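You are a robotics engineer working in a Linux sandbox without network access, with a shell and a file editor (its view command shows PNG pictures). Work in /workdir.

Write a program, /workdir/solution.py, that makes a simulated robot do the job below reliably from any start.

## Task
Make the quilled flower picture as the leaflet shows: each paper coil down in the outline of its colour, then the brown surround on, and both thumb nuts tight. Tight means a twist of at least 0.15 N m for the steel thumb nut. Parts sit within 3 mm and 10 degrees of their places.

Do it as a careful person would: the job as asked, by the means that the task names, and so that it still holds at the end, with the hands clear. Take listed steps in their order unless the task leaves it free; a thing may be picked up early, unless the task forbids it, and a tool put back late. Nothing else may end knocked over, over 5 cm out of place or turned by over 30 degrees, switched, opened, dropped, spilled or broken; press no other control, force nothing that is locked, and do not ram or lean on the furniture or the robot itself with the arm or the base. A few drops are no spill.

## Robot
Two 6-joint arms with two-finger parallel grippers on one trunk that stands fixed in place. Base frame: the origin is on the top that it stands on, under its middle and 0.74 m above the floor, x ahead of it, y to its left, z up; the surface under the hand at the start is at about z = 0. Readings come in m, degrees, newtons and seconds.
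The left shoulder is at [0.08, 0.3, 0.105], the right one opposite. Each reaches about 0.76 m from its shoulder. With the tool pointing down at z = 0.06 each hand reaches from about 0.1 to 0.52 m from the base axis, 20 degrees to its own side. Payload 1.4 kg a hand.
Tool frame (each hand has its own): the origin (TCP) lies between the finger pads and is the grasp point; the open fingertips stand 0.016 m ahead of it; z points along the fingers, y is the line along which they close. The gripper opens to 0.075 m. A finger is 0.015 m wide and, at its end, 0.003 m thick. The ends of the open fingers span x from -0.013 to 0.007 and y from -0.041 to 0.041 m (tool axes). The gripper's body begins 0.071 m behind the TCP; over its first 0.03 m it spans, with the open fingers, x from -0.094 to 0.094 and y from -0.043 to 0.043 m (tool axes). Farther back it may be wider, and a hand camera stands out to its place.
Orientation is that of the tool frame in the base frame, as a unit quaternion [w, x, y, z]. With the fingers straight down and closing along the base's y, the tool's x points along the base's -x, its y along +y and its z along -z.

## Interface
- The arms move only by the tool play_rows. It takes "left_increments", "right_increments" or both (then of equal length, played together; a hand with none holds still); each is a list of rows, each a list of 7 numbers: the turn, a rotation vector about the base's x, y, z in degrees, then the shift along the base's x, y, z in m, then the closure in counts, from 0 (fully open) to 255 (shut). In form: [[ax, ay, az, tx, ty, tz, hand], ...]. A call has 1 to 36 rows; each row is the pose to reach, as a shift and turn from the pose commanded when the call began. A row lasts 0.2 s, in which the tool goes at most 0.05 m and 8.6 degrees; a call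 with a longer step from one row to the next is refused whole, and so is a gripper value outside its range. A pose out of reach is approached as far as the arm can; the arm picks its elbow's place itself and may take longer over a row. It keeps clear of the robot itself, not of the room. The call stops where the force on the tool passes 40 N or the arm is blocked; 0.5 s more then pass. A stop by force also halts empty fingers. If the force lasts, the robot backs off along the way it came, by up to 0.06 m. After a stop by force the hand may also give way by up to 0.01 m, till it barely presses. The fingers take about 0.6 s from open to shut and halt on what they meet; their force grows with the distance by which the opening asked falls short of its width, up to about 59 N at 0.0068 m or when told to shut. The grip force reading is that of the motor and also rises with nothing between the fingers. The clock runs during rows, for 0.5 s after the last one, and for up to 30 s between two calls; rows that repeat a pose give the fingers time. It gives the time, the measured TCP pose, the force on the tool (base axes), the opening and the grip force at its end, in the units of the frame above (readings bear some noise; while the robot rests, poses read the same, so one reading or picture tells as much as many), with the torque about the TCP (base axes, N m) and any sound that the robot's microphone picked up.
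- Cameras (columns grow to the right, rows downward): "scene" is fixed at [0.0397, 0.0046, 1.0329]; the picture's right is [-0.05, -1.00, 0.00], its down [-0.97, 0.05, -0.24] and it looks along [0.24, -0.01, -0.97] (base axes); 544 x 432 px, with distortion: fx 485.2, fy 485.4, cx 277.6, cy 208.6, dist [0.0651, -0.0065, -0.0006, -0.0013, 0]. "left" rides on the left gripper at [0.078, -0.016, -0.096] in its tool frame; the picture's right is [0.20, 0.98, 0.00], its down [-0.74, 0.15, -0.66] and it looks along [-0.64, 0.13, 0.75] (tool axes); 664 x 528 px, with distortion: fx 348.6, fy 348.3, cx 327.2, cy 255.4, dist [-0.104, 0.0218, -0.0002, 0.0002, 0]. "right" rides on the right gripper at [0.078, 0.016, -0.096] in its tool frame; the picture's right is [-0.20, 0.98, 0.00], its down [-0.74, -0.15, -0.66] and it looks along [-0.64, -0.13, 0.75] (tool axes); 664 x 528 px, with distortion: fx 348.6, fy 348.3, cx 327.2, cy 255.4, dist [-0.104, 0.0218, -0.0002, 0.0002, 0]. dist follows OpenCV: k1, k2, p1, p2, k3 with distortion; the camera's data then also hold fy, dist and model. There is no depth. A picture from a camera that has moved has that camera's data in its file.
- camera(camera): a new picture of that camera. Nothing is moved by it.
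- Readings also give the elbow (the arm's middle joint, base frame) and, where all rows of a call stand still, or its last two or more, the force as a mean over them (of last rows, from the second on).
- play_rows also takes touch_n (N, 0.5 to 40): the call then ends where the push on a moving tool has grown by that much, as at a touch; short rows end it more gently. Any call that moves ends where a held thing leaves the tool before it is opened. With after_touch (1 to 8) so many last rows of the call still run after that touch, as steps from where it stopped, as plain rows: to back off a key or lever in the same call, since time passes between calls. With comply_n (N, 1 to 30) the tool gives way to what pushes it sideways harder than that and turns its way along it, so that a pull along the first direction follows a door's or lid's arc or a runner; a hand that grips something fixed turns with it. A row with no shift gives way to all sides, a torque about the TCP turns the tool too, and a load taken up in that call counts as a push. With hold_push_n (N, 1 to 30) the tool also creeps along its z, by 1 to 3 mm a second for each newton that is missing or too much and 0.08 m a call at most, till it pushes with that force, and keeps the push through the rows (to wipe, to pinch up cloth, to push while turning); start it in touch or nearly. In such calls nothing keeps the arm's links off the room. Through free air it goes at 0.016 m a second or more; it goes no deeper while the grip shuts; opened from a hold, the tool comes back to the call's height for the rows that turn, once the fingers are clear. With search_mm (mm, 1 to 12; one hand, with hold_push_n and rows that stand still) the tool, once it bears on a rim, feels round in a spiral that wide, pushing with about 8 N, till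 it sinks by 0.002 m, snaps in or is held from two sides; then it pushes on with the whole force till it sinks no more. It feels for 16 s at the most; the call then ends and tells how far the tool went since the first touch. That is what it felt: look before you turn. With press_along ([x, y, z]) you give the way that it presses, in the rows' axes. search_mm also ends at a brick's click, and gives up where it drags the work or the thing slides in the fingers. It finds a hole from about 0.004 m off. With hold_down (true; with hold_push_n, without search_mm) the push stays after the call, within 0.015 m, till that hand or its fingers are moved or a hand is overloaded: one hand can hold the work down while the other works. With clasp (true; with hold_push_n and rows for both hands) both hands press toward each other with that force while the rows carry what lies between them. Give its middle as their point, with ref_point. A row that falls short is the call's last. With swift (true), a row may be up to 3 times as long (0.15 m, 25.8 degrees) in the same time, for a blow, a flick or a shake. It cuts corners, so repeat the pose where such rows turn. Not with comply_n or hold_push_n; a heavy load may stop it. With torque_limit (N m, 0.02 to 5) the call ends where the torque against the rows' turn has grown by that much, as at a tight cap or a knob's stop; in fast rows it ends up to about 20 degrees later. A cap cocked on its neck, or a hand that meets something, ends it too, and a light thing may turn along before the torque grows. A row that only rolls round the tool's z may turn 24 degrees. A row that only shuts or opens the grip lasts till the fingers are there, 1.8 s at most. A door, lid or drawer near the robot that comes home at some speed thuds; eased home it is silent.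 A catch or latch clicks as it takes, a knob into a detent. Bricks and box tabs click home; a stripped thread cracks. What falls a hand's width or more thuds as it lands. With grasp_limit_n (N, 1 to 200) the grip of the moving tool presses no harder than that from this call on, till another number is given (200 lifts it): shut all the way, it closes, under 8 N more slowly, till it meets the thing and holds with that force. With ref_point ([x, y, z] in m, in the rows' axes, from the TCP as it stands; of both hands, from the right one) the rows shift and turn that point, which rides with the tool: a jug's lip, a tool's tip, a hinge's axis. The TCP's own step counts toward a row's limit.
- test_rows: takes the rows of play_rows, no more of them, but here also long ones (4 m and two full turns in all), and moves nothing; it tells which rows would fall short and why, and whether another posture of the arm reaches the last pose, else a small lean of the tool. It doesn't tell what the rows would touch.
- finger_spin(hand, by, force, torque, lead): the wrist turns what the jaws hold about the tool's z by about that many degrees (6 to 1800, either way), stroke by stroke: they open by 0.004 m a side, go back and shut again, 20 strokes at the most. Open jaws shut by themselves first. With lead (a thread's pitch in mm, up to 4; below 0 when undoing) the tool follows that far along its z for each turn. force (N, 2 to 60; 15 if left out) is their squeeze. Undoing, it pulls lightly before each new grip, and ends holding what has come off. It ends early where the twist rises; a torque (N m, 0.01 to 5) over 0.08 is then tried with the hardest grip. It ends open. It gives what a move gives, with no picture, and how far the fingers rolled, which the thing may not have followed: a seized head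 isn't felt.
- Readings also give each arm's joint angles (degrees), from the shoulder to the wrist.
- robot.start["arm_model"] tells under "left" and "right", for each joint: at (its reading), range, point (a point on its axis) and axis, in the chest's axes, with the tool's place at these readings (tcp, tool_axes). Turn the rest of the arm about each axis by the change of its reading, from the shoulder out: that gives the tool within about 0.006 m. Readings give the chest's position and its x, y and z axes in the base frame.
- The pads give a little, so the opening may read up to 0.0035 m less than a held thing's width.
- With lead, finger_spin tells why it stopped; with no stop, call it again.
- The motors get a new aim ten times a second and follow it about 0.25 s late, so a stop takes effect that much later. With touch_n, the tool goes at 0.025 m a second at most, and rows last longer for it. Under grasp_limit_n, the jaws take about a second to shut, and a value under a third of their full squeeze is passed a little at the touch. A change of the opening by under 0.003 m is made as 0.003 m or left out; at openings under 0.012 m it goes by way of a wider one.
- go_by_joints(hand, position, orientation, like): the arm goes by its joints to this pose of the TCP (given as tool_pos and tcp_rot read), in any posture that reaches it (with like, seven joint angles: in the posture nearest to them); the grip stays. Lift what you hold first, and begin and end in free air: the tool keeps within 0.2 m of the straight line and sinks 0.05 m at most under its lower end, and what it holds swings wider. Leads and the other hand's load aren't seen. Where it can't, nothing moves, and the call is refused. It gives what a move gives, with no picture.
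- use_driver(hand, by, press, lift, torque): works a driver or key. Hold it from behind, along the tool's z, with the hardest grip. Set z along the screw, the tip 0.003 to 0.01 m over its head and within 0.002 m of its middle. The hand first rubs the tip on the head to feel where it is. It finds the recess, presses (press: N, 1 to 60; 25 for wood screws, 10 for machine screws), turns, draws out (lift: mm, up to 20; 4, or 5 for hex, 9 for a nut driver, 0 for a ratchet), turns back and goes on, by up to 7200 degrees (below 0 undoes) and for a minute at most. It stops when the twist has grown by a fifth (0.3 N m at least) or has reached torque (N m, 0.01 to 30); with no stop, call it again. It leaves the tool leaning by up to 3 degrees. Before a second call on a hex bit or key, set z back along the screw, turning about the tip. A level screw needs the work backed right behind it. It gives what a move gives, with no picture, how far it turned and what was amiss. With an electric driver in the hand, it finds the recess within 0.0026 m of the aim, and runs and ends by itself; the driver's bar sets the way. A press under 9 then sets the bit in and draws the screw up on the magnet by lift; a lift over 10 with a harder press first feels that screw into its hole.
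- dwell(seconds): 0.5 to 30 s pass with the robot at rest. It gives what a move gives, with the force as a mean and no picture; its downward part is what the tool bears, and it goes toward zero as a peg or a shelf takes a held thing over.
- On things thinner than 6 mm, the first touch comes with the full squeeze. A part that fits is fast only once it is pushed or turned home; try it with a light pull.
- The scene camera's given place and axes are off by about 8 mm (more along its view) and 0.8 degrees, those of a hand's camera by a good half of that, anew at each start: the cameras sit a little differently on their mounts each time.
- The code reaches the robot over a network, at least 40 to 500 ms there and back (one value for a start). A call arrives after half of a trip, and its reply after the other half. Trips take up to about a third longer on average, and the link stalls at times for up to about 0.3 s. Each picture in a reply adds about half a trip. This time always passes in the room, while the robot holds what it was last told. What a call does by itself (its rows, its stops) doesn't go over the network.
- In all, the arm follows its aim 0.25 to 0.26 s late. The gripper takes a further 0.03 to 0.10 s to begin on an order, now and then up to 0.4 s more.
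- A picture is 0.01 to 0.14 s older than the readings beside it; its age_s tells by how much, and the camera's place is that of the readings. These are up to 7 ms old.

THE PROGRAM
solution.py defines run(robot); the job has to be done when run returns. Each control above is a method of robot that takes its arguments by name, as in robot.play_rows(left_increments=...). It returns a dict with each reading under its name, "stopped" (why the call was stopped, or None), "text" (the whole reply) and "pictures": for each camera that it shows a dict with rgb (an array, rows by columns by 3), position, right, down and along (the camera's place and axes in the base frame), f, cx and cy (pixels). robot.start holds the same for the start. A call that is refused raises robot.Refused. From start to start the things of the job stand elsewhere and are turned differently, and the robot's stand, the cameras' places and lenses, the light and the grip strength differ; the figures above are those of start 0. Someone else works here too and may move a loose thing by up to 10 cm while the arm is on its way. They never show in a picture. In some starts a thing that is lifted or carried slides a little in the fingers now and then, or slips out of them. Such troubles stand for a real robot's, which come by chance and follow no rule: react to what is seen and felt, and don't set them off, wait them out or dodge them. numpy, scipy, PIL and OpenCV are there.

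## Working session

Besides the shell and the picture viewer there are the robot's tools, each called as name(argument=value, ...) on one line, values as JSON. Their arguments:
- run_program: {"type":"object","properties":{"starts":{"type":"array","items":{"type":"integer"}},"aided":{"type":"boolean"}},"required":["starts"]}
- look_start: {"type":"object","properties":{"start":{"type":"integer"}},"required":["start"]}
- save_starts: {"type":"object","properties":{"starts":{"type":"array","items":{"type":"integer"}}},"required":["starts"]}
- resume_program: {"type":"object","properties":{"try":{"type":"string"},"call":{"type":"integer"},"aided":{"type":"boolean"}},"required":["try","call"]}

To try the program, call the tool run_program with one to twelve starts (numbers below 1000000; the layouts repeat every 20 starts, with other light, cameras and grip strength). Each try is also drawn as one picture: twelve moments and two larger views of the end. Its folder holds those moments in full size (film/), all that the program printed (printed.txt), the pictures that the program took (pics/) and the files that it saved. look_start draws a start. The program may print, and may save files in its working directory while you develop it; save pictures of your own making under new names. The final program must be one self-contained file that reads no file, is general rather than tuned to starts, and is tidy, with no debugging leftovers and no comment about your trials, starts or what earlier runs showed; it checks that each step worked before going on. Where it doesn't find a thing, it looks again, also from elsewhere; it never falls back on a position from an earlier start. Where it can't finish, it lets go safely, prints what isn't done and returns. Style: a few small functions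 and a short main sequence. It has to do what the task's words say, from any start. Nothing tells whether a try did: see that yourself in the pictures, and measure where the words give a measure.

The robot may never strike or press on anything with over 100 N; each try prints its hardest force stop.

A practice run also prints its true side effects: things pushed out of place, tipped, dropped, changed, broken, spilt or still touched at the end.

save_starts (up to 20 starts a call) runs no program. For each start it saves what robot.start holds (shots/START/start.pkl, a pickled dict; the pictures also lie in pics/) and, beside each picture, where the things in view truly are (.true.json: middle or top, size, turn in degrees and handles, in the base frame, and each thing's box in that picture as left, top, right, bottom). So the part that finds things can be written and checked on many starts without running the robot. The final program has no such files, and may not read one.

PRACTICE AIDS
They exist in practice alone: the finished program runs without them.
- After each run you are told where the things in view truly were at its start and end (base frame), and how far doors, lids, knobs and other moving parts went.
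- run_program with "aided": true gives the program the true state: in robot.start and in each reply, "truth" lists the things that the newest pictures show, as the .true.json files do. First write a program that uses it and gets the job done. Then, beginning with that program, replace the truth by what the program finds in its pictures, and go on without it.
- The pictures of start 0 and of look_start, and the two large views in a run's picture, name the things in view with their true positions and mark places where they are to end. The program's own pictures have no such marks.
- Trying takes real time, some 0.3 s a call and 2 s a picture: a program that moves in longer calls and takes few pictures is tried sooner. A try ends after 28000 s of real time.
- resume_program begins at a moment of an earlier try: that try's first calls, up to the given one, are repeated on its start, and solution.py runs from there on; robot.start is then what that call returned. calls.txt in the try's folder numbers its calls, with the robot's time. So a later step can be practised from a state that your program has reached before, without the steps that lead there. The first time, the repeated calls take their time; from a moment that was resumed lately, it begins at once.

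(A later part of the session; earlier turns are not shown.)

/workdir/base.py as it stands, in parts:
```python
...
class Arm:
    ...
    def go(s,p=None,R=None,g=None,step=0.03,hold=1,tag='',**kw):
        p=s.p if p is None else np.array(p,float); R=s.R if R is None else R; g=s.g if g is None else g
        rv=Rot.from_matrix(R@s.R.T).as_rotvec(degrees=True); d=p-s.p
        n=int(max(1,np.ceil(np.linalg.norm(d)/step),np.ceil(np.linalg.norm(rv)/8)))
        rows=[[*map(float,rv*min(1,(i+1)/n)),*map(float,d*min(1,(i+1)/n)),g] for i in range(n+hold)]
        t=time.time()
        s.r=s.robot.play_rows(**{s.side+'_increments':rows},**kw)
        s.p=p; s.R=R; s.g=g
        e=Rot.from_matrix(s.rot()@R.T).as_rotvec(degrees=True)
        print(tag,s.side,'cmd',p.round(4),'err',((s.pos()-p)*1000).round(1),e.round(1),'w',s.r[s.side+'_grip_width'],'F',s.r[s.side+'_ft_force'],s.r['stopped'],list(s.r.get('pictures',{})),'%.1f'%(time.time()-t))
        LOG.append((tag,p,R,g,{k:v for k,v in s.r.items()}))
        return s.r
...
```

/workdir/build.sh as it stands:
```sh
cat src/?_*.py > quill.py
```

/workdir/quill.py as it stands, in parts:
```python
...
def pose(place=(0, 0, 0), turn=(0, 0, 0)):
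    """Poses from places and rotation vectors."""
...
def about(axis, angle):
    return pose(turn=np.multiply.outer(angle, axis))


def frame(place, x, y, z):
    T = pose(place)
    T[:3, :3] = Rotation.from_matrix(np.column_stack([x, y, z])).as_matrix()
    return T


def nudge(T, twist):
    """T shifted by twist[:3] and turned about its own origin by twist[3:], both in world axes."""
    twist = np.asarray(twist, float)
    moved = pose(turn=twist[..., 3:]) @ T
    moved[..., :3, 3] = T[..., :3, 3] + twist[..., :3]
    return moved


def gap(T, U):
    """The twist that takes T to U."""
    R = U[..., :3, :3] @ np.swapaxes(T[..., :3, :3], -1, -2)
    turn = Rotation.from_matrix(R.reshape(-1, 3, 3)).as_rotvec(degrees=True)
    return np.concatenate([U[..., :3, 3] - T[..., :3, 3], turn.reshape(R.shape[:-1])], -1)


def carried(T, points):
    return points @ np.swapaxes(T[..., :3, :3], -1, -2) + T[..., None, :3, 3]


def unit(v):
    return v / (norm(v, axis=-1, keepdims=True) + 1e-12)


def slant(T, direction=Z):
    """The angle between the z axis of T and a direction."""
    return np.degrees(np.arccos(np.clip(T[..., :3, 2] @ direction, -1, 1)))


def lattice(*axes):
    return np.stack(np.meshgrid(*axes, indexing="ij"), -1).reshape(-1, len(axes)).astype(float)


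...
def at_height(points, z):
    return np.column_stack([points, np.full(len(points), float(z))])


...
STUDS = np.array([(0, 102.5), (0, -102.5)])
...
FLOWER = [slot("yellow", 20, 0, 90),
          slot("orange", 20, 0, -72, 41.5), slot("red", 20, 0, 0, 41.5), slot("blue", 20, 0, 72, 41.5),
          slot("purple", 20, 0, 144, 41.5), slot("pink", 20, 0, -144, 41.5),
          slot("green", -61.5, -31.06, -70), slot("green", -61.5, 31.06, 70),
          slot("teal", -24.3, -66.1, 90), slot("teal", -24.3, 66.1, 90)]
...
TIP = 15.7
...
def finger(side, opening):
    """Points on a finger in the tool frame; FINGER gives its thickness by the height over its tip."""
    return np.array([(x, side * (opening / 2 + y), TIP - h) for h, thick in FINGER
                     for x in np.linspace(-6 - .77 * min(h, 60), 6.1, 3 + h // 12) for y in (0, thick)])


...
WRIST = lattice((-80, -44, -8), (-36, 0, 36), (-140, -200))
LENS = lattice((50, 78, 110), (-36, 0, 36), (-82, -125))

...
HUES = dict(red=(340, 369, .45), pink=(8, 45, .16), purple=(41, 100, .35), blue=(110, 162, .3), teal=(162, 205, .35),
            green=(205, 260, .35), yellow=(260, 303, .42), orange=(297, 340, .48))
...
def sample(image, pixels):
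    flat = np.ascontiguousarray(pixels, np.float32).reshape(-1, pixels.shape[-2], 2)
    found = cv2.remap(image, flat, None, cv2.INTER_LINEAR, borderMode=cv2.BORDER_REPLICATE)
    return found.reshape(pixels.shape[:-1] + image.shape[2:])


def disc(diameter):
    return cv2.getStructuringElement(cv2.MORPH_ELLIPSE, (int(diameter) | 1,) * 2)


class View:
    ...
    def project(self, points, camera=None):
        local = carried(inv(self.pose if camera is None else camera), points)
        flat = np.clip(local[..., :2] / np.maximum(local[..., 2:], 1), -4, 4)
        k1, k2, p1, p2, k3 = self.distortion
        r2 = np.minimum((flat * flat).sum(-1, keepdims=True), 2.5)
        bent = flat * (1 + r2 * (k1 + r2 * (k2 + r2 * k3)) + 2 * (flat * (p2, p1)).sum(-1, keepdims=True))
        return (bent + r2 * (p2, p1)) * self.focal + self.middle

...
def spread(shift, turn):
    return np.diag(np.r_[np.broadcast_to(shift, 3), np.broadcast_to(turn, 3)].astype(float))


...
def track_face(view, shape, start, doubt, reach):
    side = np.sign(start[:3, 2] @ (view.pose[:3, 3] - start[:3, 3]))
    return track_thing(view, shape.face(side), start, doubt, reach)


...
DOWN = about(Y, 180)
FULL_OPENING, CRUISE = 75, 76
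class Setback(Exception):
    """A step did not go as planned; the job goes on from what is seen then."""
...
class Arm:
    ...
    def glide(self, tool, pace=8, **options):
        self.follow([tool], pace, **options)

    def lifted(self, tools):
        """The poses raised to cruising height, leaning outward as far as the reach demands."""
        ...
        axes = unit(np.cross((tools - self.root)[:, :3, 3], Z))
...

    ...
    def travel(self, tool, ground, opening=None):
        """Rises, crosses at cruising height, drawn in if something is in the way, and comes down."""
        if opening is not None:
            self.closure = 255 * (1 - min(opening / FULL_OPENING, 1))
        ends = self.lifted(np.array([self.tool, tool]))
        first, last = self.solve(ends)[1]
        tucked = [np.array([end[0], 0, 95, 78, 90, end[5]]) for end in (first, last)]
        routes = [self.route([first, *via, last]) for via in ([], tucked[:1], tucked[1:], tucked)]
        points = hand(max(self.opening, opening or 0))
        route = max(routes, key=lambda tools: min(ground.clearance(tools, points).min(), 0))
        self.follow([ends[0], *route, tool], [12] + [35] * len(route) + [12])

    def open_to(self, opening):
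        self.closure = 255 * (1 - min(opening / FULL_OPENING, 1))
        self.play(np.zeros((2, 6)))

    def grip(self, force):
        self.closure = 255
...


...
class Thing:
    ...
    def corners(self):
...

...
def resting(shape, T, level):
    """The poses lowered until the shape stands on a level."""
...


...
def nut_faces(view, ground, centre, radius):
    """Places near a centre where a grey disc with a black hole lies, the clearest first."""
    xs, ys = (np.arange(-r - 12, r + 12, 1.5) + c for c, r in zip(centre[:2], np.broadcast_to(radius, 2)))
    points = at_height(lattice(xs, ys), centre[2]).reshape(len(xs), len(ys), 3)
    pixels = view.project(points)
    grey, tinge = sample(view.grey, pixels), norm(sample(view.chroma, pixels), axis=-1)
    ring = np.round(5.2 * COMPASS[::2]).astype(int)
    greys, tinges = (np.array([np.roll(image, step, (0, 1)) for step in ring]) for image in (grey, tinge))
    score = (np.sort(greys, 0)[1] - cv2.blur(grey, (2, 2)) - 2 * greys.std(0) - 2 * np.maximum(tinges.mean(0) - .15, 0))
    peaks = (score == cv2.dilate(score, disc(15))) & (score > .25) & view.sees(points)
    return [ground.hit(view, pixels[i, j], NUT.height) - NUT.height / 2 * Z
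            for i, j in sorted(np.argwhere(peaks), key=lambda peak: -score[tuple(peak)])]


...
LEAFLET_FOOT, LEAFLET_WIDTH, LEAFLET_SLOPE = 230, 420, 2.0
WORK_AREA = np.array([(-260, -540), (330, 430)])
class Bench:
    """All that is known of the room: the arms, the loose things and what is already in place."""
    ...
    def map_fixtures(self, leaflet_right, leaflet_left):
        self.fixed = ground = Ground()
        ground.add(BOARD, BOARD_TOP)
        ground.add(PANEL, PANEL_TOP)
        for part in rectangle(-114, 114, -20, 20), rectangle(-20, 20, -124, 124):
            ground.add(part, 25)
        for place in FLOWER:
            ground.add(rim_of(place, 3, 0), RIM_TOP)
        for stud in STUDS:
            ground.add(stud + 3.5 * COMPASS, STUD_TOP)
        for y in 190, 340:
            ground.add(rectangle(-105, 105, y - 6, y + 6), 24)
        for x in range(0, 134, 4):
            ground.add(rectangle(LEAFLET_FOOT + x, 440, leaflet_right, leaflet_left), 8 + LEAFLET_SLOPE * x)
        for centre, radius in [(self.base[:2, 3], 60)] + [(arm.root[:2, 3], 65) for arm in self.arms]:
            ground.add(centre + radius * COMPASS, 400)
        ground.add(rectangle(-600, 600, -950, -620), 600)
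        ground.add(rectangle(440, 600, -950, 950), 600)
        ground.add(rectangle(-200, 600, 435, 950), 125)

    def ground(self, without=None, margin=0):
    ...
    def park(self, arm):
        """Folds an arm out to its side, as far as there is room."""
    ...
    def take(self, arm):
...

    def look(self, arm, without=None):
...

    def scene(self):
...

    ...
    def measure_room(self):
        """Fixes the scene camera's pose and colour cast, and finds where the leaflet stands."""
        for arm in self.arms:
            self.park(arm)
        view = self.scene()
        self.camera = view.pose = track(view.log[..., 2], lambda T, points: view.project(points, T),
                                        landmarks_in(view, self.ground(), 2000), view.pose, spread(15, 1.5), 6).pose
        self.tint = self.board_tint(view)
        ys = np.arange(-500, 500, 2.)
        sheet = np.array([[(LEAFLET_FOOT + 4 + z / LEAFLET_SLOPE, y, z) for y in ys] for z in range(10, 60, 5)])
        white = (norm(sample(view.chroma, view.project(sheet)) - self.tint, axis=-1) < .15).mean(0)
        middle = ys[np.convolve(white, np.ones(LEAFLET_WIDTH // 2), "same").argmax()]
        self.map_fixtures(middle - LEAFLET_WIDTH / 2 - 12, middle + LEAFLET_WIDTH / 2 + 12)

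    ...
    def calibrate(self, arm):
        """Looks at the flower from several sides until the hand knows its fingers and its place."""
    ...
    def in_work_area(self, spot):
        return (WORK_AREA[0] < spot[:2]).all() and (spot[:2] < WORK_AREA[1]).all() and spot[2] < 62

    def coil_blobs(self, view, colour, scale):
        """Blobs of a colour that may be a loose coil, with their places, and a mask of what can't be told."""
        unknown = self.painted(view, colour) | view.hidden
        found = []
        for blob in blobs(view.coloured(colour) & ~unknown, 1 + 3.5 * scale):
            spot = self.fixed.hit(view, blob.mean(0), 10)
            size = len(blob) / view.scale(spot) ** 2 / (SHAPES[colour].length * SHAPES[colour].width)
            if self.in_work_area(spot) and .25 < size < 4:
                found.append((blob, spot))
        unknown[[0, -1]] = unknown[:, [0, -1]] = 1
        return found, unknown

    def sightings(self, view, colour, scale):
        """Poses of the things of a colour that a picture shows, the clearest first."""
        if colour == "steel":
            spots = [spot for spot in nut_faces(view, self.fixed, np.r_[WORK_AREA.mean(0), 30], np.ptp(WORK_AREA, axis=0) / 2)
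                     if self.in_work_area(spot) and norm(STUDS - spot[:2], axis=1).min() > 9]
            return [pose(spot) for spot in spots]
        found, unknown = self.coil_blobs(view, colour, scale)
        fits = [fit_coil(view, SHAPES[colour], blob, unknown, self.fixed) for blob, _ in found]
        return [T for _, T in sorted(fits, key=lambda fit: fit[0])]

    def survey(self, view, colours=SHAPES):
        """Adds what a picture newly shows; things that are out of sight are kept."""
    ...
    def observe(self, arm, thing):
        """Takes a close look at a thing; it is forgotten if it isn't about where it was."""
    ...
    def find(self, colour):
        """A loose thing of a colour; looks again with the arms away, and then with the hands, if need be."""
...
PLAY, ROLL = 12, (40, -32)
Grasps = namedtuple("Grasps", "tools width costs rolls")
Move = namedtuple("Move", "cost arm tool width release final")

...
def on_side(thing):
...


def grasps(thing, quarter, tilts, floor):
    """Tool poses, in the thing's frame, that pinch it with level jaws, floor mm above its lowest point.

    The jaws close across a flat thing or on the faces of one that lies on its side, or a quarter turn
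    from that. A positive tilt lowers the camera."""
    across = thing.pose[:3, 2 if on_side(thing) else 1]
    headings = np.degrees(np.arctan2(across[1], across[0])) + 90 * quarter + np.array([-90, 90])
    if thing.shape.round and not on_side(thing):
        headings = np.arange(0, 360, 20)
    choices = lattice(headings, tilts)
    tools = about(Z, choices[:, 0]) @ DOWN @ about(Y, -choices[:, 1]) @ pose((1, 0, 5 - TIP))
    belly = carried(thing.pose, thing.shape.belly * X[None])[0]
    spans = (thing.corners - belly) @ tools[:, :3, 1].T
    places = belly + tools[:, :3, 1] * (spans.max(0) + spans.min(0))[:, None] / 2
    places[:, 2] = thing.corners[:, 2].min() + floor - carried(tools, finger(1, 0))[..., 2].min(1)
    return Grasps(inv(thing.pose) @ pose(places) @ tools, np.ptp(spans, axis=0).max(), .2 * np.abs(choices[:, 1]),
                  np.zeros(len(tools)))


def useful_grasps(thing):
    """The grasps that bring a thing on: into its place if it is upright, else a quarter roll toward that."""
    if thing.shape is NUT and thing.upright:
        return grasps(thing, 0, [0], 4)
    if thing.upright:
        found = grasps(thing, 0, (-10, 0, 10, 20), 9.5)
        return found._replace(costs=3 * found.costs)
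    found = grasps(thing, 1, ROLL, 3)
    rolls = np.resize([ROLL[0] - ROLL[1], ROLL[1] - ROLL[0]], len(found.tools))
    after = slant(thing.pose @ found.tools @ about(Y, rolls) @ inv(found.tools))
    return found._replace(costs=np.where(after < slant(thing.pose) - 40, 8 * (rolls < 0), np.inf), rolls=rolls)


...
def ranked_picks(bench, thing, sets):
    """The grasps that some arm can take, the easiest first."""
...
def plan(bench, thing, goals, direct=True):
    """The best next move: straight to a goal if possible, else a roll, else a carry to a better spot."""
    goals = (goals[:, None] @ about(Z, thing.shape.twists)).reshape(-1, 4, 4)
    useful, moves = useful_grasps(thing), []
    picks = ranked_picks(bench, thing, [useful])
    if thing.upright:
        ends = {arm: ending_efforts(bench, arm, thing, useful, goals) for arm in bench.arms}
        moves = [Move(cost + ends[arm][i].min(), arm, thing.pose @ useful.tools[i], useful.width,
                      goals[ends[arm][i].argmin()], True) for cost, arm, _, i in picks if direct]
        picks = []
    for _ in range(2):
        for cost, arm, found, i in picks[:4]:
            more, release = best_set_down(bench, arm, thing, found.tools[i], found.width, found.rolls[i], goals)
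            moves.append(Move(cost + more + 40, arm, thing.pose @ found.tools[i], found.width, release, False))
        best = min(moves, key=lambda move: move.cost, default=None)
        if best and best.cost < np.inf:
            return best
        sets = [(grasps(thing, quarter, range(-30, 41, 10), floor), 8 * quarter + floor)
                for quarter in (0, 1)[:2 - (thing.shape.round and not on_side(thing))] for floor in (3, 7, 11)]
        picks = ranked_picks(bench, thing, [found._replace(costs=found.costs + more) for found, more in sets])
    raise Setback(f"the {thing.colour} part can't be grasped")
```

View /workdir/v/a.png

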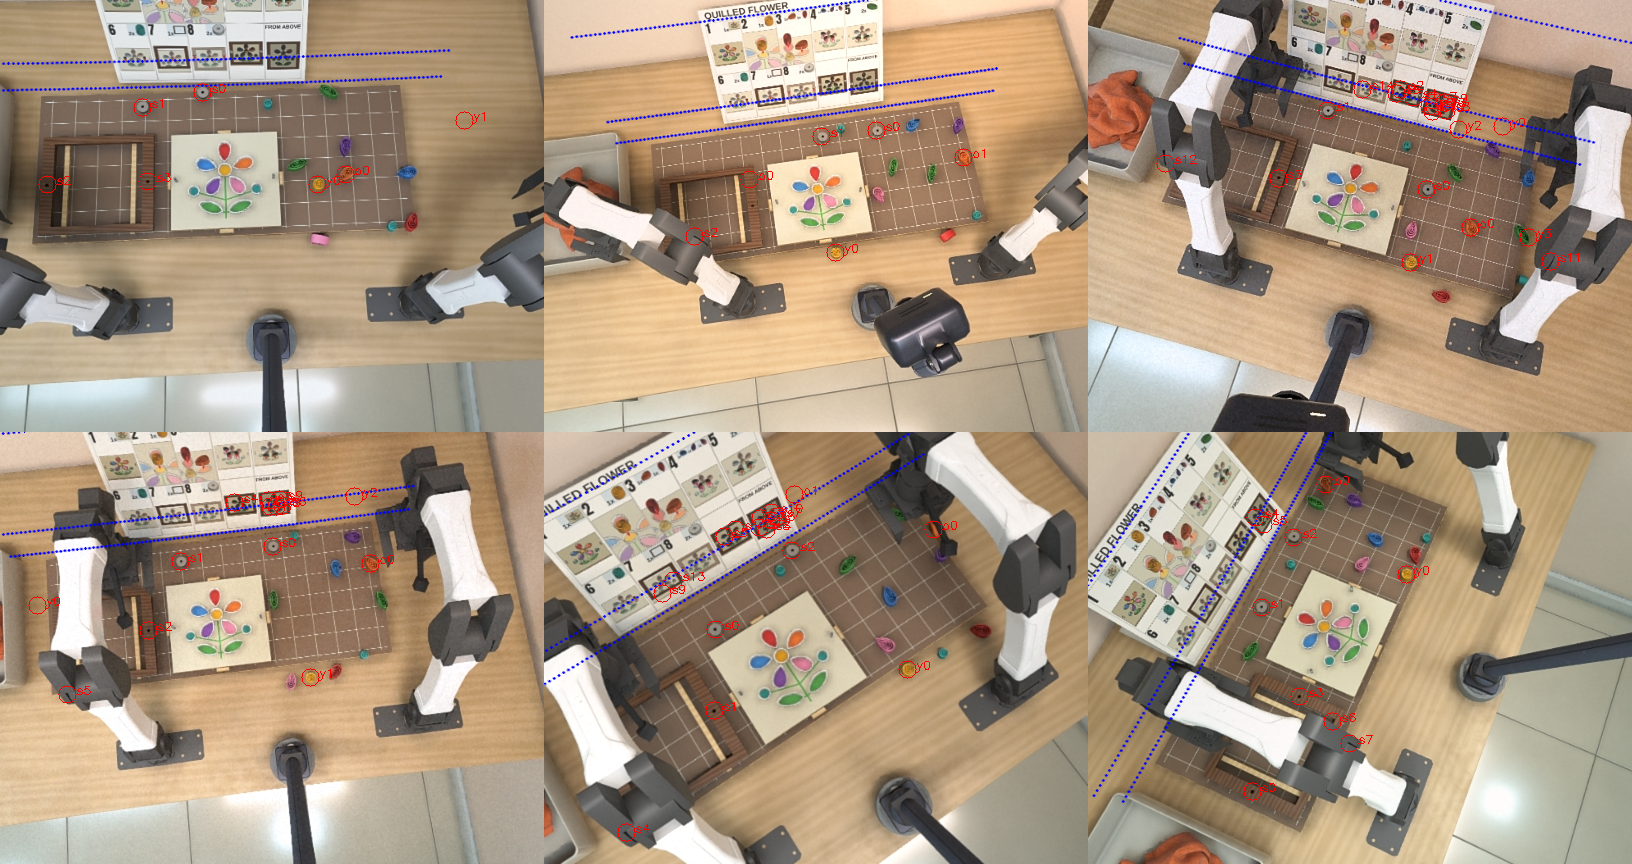

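```bash
cd /workdir && cat > ed.py <<'E'
def sub(f,*pairs):
    import glob
    f=glob.glob(f'/workdir/src/{f}_*.py')[0]; s=open(f).read()
    for a,b in zip(pairs[::2],pairs[1::2]):
        assert s.count(a)==1,(f,s.count(a),a)
        s=s.replace(a,b)
    open(f,'w').write(s)
def between(f,a,b,new):
    import glob
    f=glob.glob(f'/workdir/src/{f}_*.py')[0]; s=open(f).read()
    assert s.count(a)==1,(f,s.count(a),a)
    i=s.index(a); j=s.index(b,i+1) if b else len(s)
    open(f,'w').write(s[:i]+new+s[j:])
E
python3 - <<'E'
from ed import *
sub('a','LENS = lattice((50, 78, 110), (-36, 0, 36), (-82, -125))','LENS = lattice((45, 76, 106), (-30, 0, 30), (-88, -126))')
sub('e','(arm.root[:2, 3], 65)','(arm.root[:2, 3], 48)',
 '''        sheet = np.array([[(LEAFLET_FOOT + 4 + z / LEAFLET_SLOPE, y, z) for y in ys] for z in range(10, 60, 5)])
        white = (norm(sample(view.chroma, view.project(sheet)) - self.tint, axis=-1) < .15).mean(0)
        middle = ys[np.convolve(white, np.ones(LEAFLET_WIDTH // 2), "same").argmax()]''',
 '''        sheet = np.array([[(LEAFLET_FOOT + 6 + z / LEAFLET_SLOPE, y, z) for y in ys] for z in range(0, 90, 3)])
        pixels = view.project(sheet)
        white = (norm(sample(view.chroma, pixels) - self.tint, axis=-1) < .15) & (sample(view.grey, pixels) > 4.8)
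        middle = ys[np.convolve(np.minimum(white.mean(0), .15), np.ones(LEAFLET_WIDTH // 2), "same").argmax()]''',
 '''            if self.in_work_area(spot) and .25 < size < 4:''','''            vivid = np.percentile(norm(sample(view.chroma, blob), axis=1), 85) > 1.5 * HUES[colour][2]
            if self.in_work_area(spot) and .25 < size < 4 and vivid:''',
 '''            spots = [spot for spot in nut_faces(view, self.fixed, np.r_[WORK_AREA.mean(0), 30], np.ptp(WORK_AREA, axis=0) / 2)
                     if self.in_work_area(spot) and norm(STUDS - spot[:2], axis=1).min() > 9]
            return [pose(spot) for spot in spots]''','''            holes = STUDS if self.surround is None else np.vstack([STUDS, carried(self.surround, at_height(STUDS, 0))[:, :2]])
            spots = nut_faces(view, self.fixed, np.r_[WORK_AREA.mean(0), 30], np.ptp(WORK_AREA, axis=0) / 2)
            return [pose(spot) for spot in spots if self.in_work_area(spot) and norm(holes - spot[:2], axis=1).min() > 9]''',
 '''and spot[2] < 62''','''and spot[2] < (62 if spot[0] < LEAFLET_FOOT else 15)''')
sub('d','''    score = (np.sort(greys, 0)[1] - cv2.blur(grey, (2, 2)) - 2 * greys.std(0) - 2 * np.maximum(tinges.mean(0) - .15, 0))''',
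'''    score = (np.minimum(np.sort(greys, 0)[1] - cv2.blur(grey, (2, 2)), .7) - 2 * greys.std(0)
             - 2 * np.maximum(tinges.mean(0) - .15, 0) - 2 * np.maximum(np.median(grey) - .35 - greys.mean(0), 0))''',
'''    peaks = (score == cv2.dilate(score, disc(15)))''','''    score = cv2.GaussianBlur(score, (0, 0), .6) - .02 * grey + .1
    peaks = (score == cv2.dilate(score, disc(15)))''')
between('f','def grasps(','def useful_grasps','''def grasps(thing, turn, tilts, floor):
    """Tool poses, in the thing's frame, that pinch it with level jaws, floor mm above its lowest point.

    At turn 0 the jaws close across a flat thing, or on the faces of one that lies on its side.
    A positive tilt lowers the camera."""
    across = thing.pose[:3, 2 if on_side(thing) else 1]
    headings = np.degrees(np.arctan2(across[1], across[0])) + turn + np.array([-90, 90])
    if thing.shape.round and not on_side(thing):
        headings = np.arange(0, 360, 20)
    choices = lattice(headings, tilts)
    tools = about(Z, choices[:, 0]) @ DOWN @ about(Y, -choices[:, 1]) @ pose((1, 0, 5 - TIP))
    spans = tools[:, :3, 1] @ (thing.corners - thing.pose[:3, 3]).T
    touching = [np.exp(side - side.max(1, keepdims=True)) for side in (spans, -spans)]
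    places = sum(weights @ thing.corners / weights.sum(1, keepdims=True) for weights in touching) / 2
    places[:, 2] = thing.corners[:, 2].min() + floor - carried(tools, finger(1, 0))[..., 2].min(1)
    return Grasps(inv(thing.pose) @ pose(places) @ tools, np.ptp(spans, axis=1).max(), .2 * np.abs(choices[:, 1]),
                  np.zeros(len(tools)))


def carrying_grasps(thing):
    """All grasps that will do to move a thing somewhere else."""
    turns = {0: 0} if thing.shape.round and not on_side(thing) else {0: 0, 90: 8, 14: 12, -14: 12, 78: 14, 102: 14,
                                                                    66: 20, 114: 20}
    sets = [(grasps(thing, turn, range(-30, 41, 10), floor), cost + floor)
            for turn, cost in turns.items() for floor in (3, 7, 11)]
    return [found._replace(costs=found.costs + cost) for found, cost in sets]


''')
sub('f','grasps(thing, 1, ROLL, 3)','grasps(thing, 90, ROLL, 3)','''        sets = [(grasps(thing, quarter, range(-30, 41, 10), floor), 8 * quarter + floor)
                for quarter in (0, 1)[:2 - (thing.shape.round and not on_side(thing))] for floor in (3, 7, 11)]
        picks = ranked_picks(bench, thing, [found._replace(costs=found.costs + more) for found, more in sets])
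''','''        picks = ranked_picks(bench, thing, carrying_grasps(thing))
''','Move = namedtuple("Move", "cost arm tool width release final")','Move = namedtuple("Move", "cost arm tool width roll release final")',
'''useful.width,
                      goals[''','''useful.width, 0,
                      goals[''','''            moves.append(Move(cost + more + 40, arm, thing.pose @ found.tools[i], found.width, release, False))''',
'''            moves.append(Move(cost + more + 40, arm, thing.pose @ found.tools[i], found.width, found.rolls[i],
                              release, False))''')
E
cat > src/g_acts.py <<'E'
# ---------------------------------------------------------------- moving coils and nuts

GRIP = dict(steel=20)
COIL_GRIP = 8


def near(T, U, shift, turn):
    twist = gap(T, U)
    return norm(twist[:3]) < shift and norm(twist[3:]) < turn


def raised(T, height):
    return pose(height * Z) @ T


def approach(bench, thing, goals, direct):
    """Brings the open fingers just over a thing, planning anew after each look."""
    for _ in range(8):
        move = plan(bench, thing, goals, direct)
        arm, opening = bench.take(move.arm), move.width + PLAY
        depth = thing.corners[:, 2].max() + 4 - carried(move.tool, finger(1, opening))[:, 2].min()
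        close, far = move.tool @ pose(depth / move.tool[2, 2] * Z), arm.lifted((move.tool @ pose(-45 * Z))[None])[0]
        if not thing.rough and near(arm.tool, close, 6, 12) and abs(arm.opening - opening) < 5:
            return move
        if not thing.rough and (near(arm.tool, far, 25, 30) or near(arm.tool, close, 12, 30)):
            arm.set_opening(opening)
            arm.glide(close, 12)
        else:
            arm.travel(far, bench.ground(), opening + 10)
        bench.observe(arm, thing)
    raise Setback(f"the {thing.colour} part looks different each time")


def pick(bench, thing, move):
    """Pinches a thing and gives its pose in the tool's frame."""
    arm = move.arm
    arm.glide(move.tool, 6)
    if not near(arm.tool, move.tool, 1, 1):
        arm.glide(move.tool)
    arm.grip(GRIP.get(thing.colour, COIL_GRIP))
    held = inv(arm.tool) @ thing.pose
    held[1, 3] -= (inv(move.tool) @ thing.pose)[1, 3] * 0 + held[1, 3] * move.final
    if not move.width - 7 < arm.opening < move.width + 4:
        arm.open_to(move.width + PLAY)
        raise Setback(f"the {thing.colour} part isn't properly between the fingers")
    return held


def set_down(bench, thing, move, held):
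    arm = move.arm
    tool = move.release @ inv(held)
    arm.travel(raised(tool, 10), bench.ground(thing))
    bench.look(arm, thing)
    arm.glide(tool, 5)
    arm.open_to(move.width + PLAY)
    T = arm.tool @ held
    fall = unit(np.cross(Z, T[:3, 2])) * (90 * round(slant(T) / 90) - slant(T))
    thing.pose = resting(thing.shape, nudge(T, np.r_[0, 0, 0, fall]), bench.fixed.height(T[:3, 3]))
    thing.rough = True


def in_hand(bench, arm, thing, held, doubt):
    """Looks at the thing between the fingers; gives its pose in the tool's frame."""
    thing.pose = arm.tool @ held
    view = bench.look(arm)
    view.pose = arm.mount
    view.hidden[:] = 0
    fit = track_face(view, thing.shape, held, doubt, 5)
    thing.pose = arm.tool @ fit.pose
    note("in hand", round(fit.score, 2), gap(held, fit.pose), "free",
         gap(held, track_face(view, thing.shape, held, spread(4, 8), 5).pose), "at", fit.pose[:3, 3], arm.opening)
    if fit.score < .4:
        raise Setback(f"the {thing.colour} part can't be seen in the hand")
    return fit.pose


def aim(thing, goal):
    """The goal, turned like the thing if that is round."""
    return goal @ about(Z, gap(goal, thing.pose)[5]) if thing.shape.round else goal


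def seat(bench, thing, move, held):
    arm = move.arm
    held = in_hand(bench, arm, thing, held, spread((1.5, .7, .4), (.5, .5, 4)))
    goal = move.release
    arm.travel(raised(goal, 22) @ inv(held), bench.ground(thing))
    for height in 13, 9, 8.5, 0, None:
        held = in_hand(bench, arm, thing, held, spread((.7, .4, .3), (.3, .5, 2)))
        goal = aim(thing, goal)
        note("  off", gap(goal, thing.pose), arm.reply[arm.side + "_ft_force"])
        if height is not None:
            arm.glide(raised(goal, height) @ inv(held), 4)
    arm.open_to(move.width + 7)
    arm.glide(arm.lifted(raised(arm.tool, 25)[None])[0])
    view = bench.look(arm)
    fit = track_face(view, thing.shape, goal, spread((2, 2, .2), (.3, .3, 4)), 5)
    note("  seated", round(fit.score, 2), gap(goal, fit.pose), gap(goal, track_face(view, thing.shape, goal, spread(4, 10), 5).pose))
    thing.pose = fit.pose
    return True


def bring(bench, colour, goal, finish):
    """Gets a loose thing of a colour into its place, over as many moves as that takes."""
    thing = None
    for _ in range(14):
        try:
            if thing not in bench.things:
                thing = min(bench.find(colour), key=lambda found: norm((found.pose - goal)[:2, 3]))
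            move = approach(bench, thing, goal[None], True)
            note(colour, move.arm.side, "final" if move.final else "relay", move.roll, thing.pose[:3, 3], round(slant(thing.pose)), "tilt", round(180 - slant(move.tool)))
            held = pick(bench, thing, move)
            if not move.final:
                set_down(bench, thing, move, held)
            elif finish(bench, thing, move, held):
                bench.things.remove(thing)
                bench.placed.append(thing)
                return True
        except Setback as setback:
            print(setback)
            for arm in bench.arms:
                if arm.closure == 255:
                    arm.open_to(FULL_OPENING)
    return False


def note(*words):
    print(*[np.round(w, 1) if isinstance(w, np.ndarray) else w for w in words])


def run(robot):
    np.set_printoptions(suppress=True, linewidth=200)
    bench = Bench(robot)
    bench.surround = pose((0, 265, 30))
    bench.measure_room()
    bench.survey(bench.scene())
    for arm in bench.arms:
        bench.calibrate(arm)
    for place in FLOWER:
        bring(bench, place.colour, place.pose, seat)
    for arm in bench.arms:
        bench.park(arm)
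E
python3 - <<'E'
from ed import *
sub('c','''        if opening is not None:
            self.closure = 255 * (1 - min(opening / FULL_OPENING, 1))
''','''        if opening is not None:
            self.set_opening(opening)
''','''    def open_to(self, opening):
        self.closure = 255 * (1 - min(opening / FULL_OPENING, 1))
''','''    def set_opening(self, opening):
        """Sets the opening for the next move."""
        self.closure = 255 * (1 - min(opening / FULL_OPENING, 1))

    def open_to(self, opening):
        self.set_opening(opening)
''')
E
sh build.sh; python3 t17.py $(seq 0 19) | cut -c1-170
```

```text
0 [335.  85.] leaflet -196 248 seen 12 0.5 
     yel:L ora:R10 red:rL blu:R20 pur:R20 pin:rr40L gre:R gre:R10 tea:R tea:R20 ste:L ste:L | 15 1.9
1 [335. 135.] leaflet -306 138 seen 11 0.3 MISS blue [] MISS steel [110. 265.] 
     yel:L ora:rL red:ll40L blu:rl40L pur:r10L pin:L gre:R10 gre:R20 tea:rl40L tea:r30L ste:L ste:L | 21 4.0
2 [285.  85.] leaflet -208 236 seen 12 0.4 
     yel:L ora:R red:L20 blu:rL pur:R pin:R gre:R gre:R10 tea:r32R tea:L ste:L ste:L | 14 1.4
3 [335.  35.] leaflet -218 226 seen 12 0.4 MISS orange [7.] 
     yel:L ora:R red:R10 blu:R10 pur:R pin:rR gre:l30L gre:R tea:R tea:R10 ste:rL ste:l20R | 16 2.8
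4 [335.  35.] leaflet -222 222 seen 11 0.3 MISS green [200.] 
     yel:L ora:R red:rL blu:R10 pur:R pin:lL gre:R gre:R tea:R tea:R20 ste:r10L ste:L | 15 2.3
5 [335.  35.] leaflet -188 256 seen 12 0.4 MISS purple [6.] MISS green [145.  10.] 
     yel:L ora:rr40R red:rL blu:rL pur:R pin:R gre:R gre:R tea:R tea:R10 ste:r20L ste:L | 17 2.5
6 [335.  35.] leaflet -210 234 seen 12 0.3 
     yel:R ora:r40r40R red:rL blu:rL pur:R pin:L gre:R gre:R tea:R tea:L10 ste:r10L ste:l20R | 18 3.0
7 [335. 185.] leaflet -224 220 seen 12 0.3 
     yel:L ora:r20L red:L blu:L20 pur:l20L pin:L gre:L10 gre:rL tea:ll40L tea:L ste:l20L ste:L | 18 3.2
8 [335.  85.] leaflet -216 228 seen 12 0.3 
     yel:L ora:r40r40L red:L blu:rL pur:R pin:R10 gre:R gre:R10 tea:r10l40L tea:R20 ste:L ste:R | 17 2.2
9 [285.  85.] leaflet -218 226 seen 12 0.3 
     yel:L ora:rR red:rr40L blu:R20 pur:R pin:L gre:R gre:R10 tea:R tea:L ste:L ste:R | 15 1.6
10 [335.  35.] leaflet -196 248 seen 12 0.3 MISS blue [6.] 
     yel:L ora:R red:R10 blu:R10 pur:R pin:R gre:R gre:R tea:R tea:R10 ste:r10L ste:L | 13 1.3
11 [335.  85.] leaflet -258 186 seen 12 0.3 
     yel:L ora:R10 red:rL blu:R20 pur:R20 pin:R10 gre:R20 gre:R10 tea:rr40L tea:L20 ste:L ste:L | 15 1.8
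12 [335.  35.] leaflet -236 208 seen 12 0.3 
     yel:L ora:R red:R10 blu:R10 pur:R pin:L gre:R gre:R tea:R tea:R10 ste:rL ste:L | 13 1.3
13 [335. 135.] leaflet -240 204 seen 12 0.4 
     yel:L ora:rr40L red:rL blu:rL pur:rL pin:lL gre:L10 gre:R20 tea:R tea:L10 ste:L ste:L | 18 3.5
14 [335. 135.] leaflet -236 208 seen 12 0.4 MISS teal [305.  10.] 
     yel:L ora:rL red:L10 blu:r10L pur:rL pin:R10 gre:R10 gre:R20 tea:R tea:r20L ste:L ste:l10L | 17 3.6
15 [335. 135.] leaflet -240 204 seen 12 0.3 MISS steel [242. 257.] 
     yel:L ora:R20 red:L10 blu:rL pur:rL pin:lL gre:L10 gre:R20 tea:r32L tea:r10L ste:L ste:l10L | 18 3.7
16 [335.  35.] leaflet -286 158 seen 12 0.4 
     yel:R ora:R red:L20 blu:R10 pur:R pin:R gre:L10 gre:R10 tea:R tea:R20 ste:r20L ste:L | 13 1.3
17 [335.  35.] leaflet -242 202 seen 12 0.3 
     yel:R ora:R red:R10 blu:rL pur:R pin:L20 gre:L gre:R10 tea:R tea:R ste:L ste:R | 13 1.3
18 [335. 135.] leaflet -230 214 seen 12 0.4 
     yel:L ora:R20 red:L blu:rL pur:rL pin:L gre:L gre:R20 tea:R tea:r10L ste:r20L ste:L | 16 3.0
19 [335. -15.] leaflet -222 222 seen 10 0.3 MISS purple [] MISS green [473.] 
     yel:R ora:R red:rr40R10 blu:r40l40L pur:R pin:R gre:L20 gre:R tea:R10 tea:R ste:R ste:R | 16 1.3
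```

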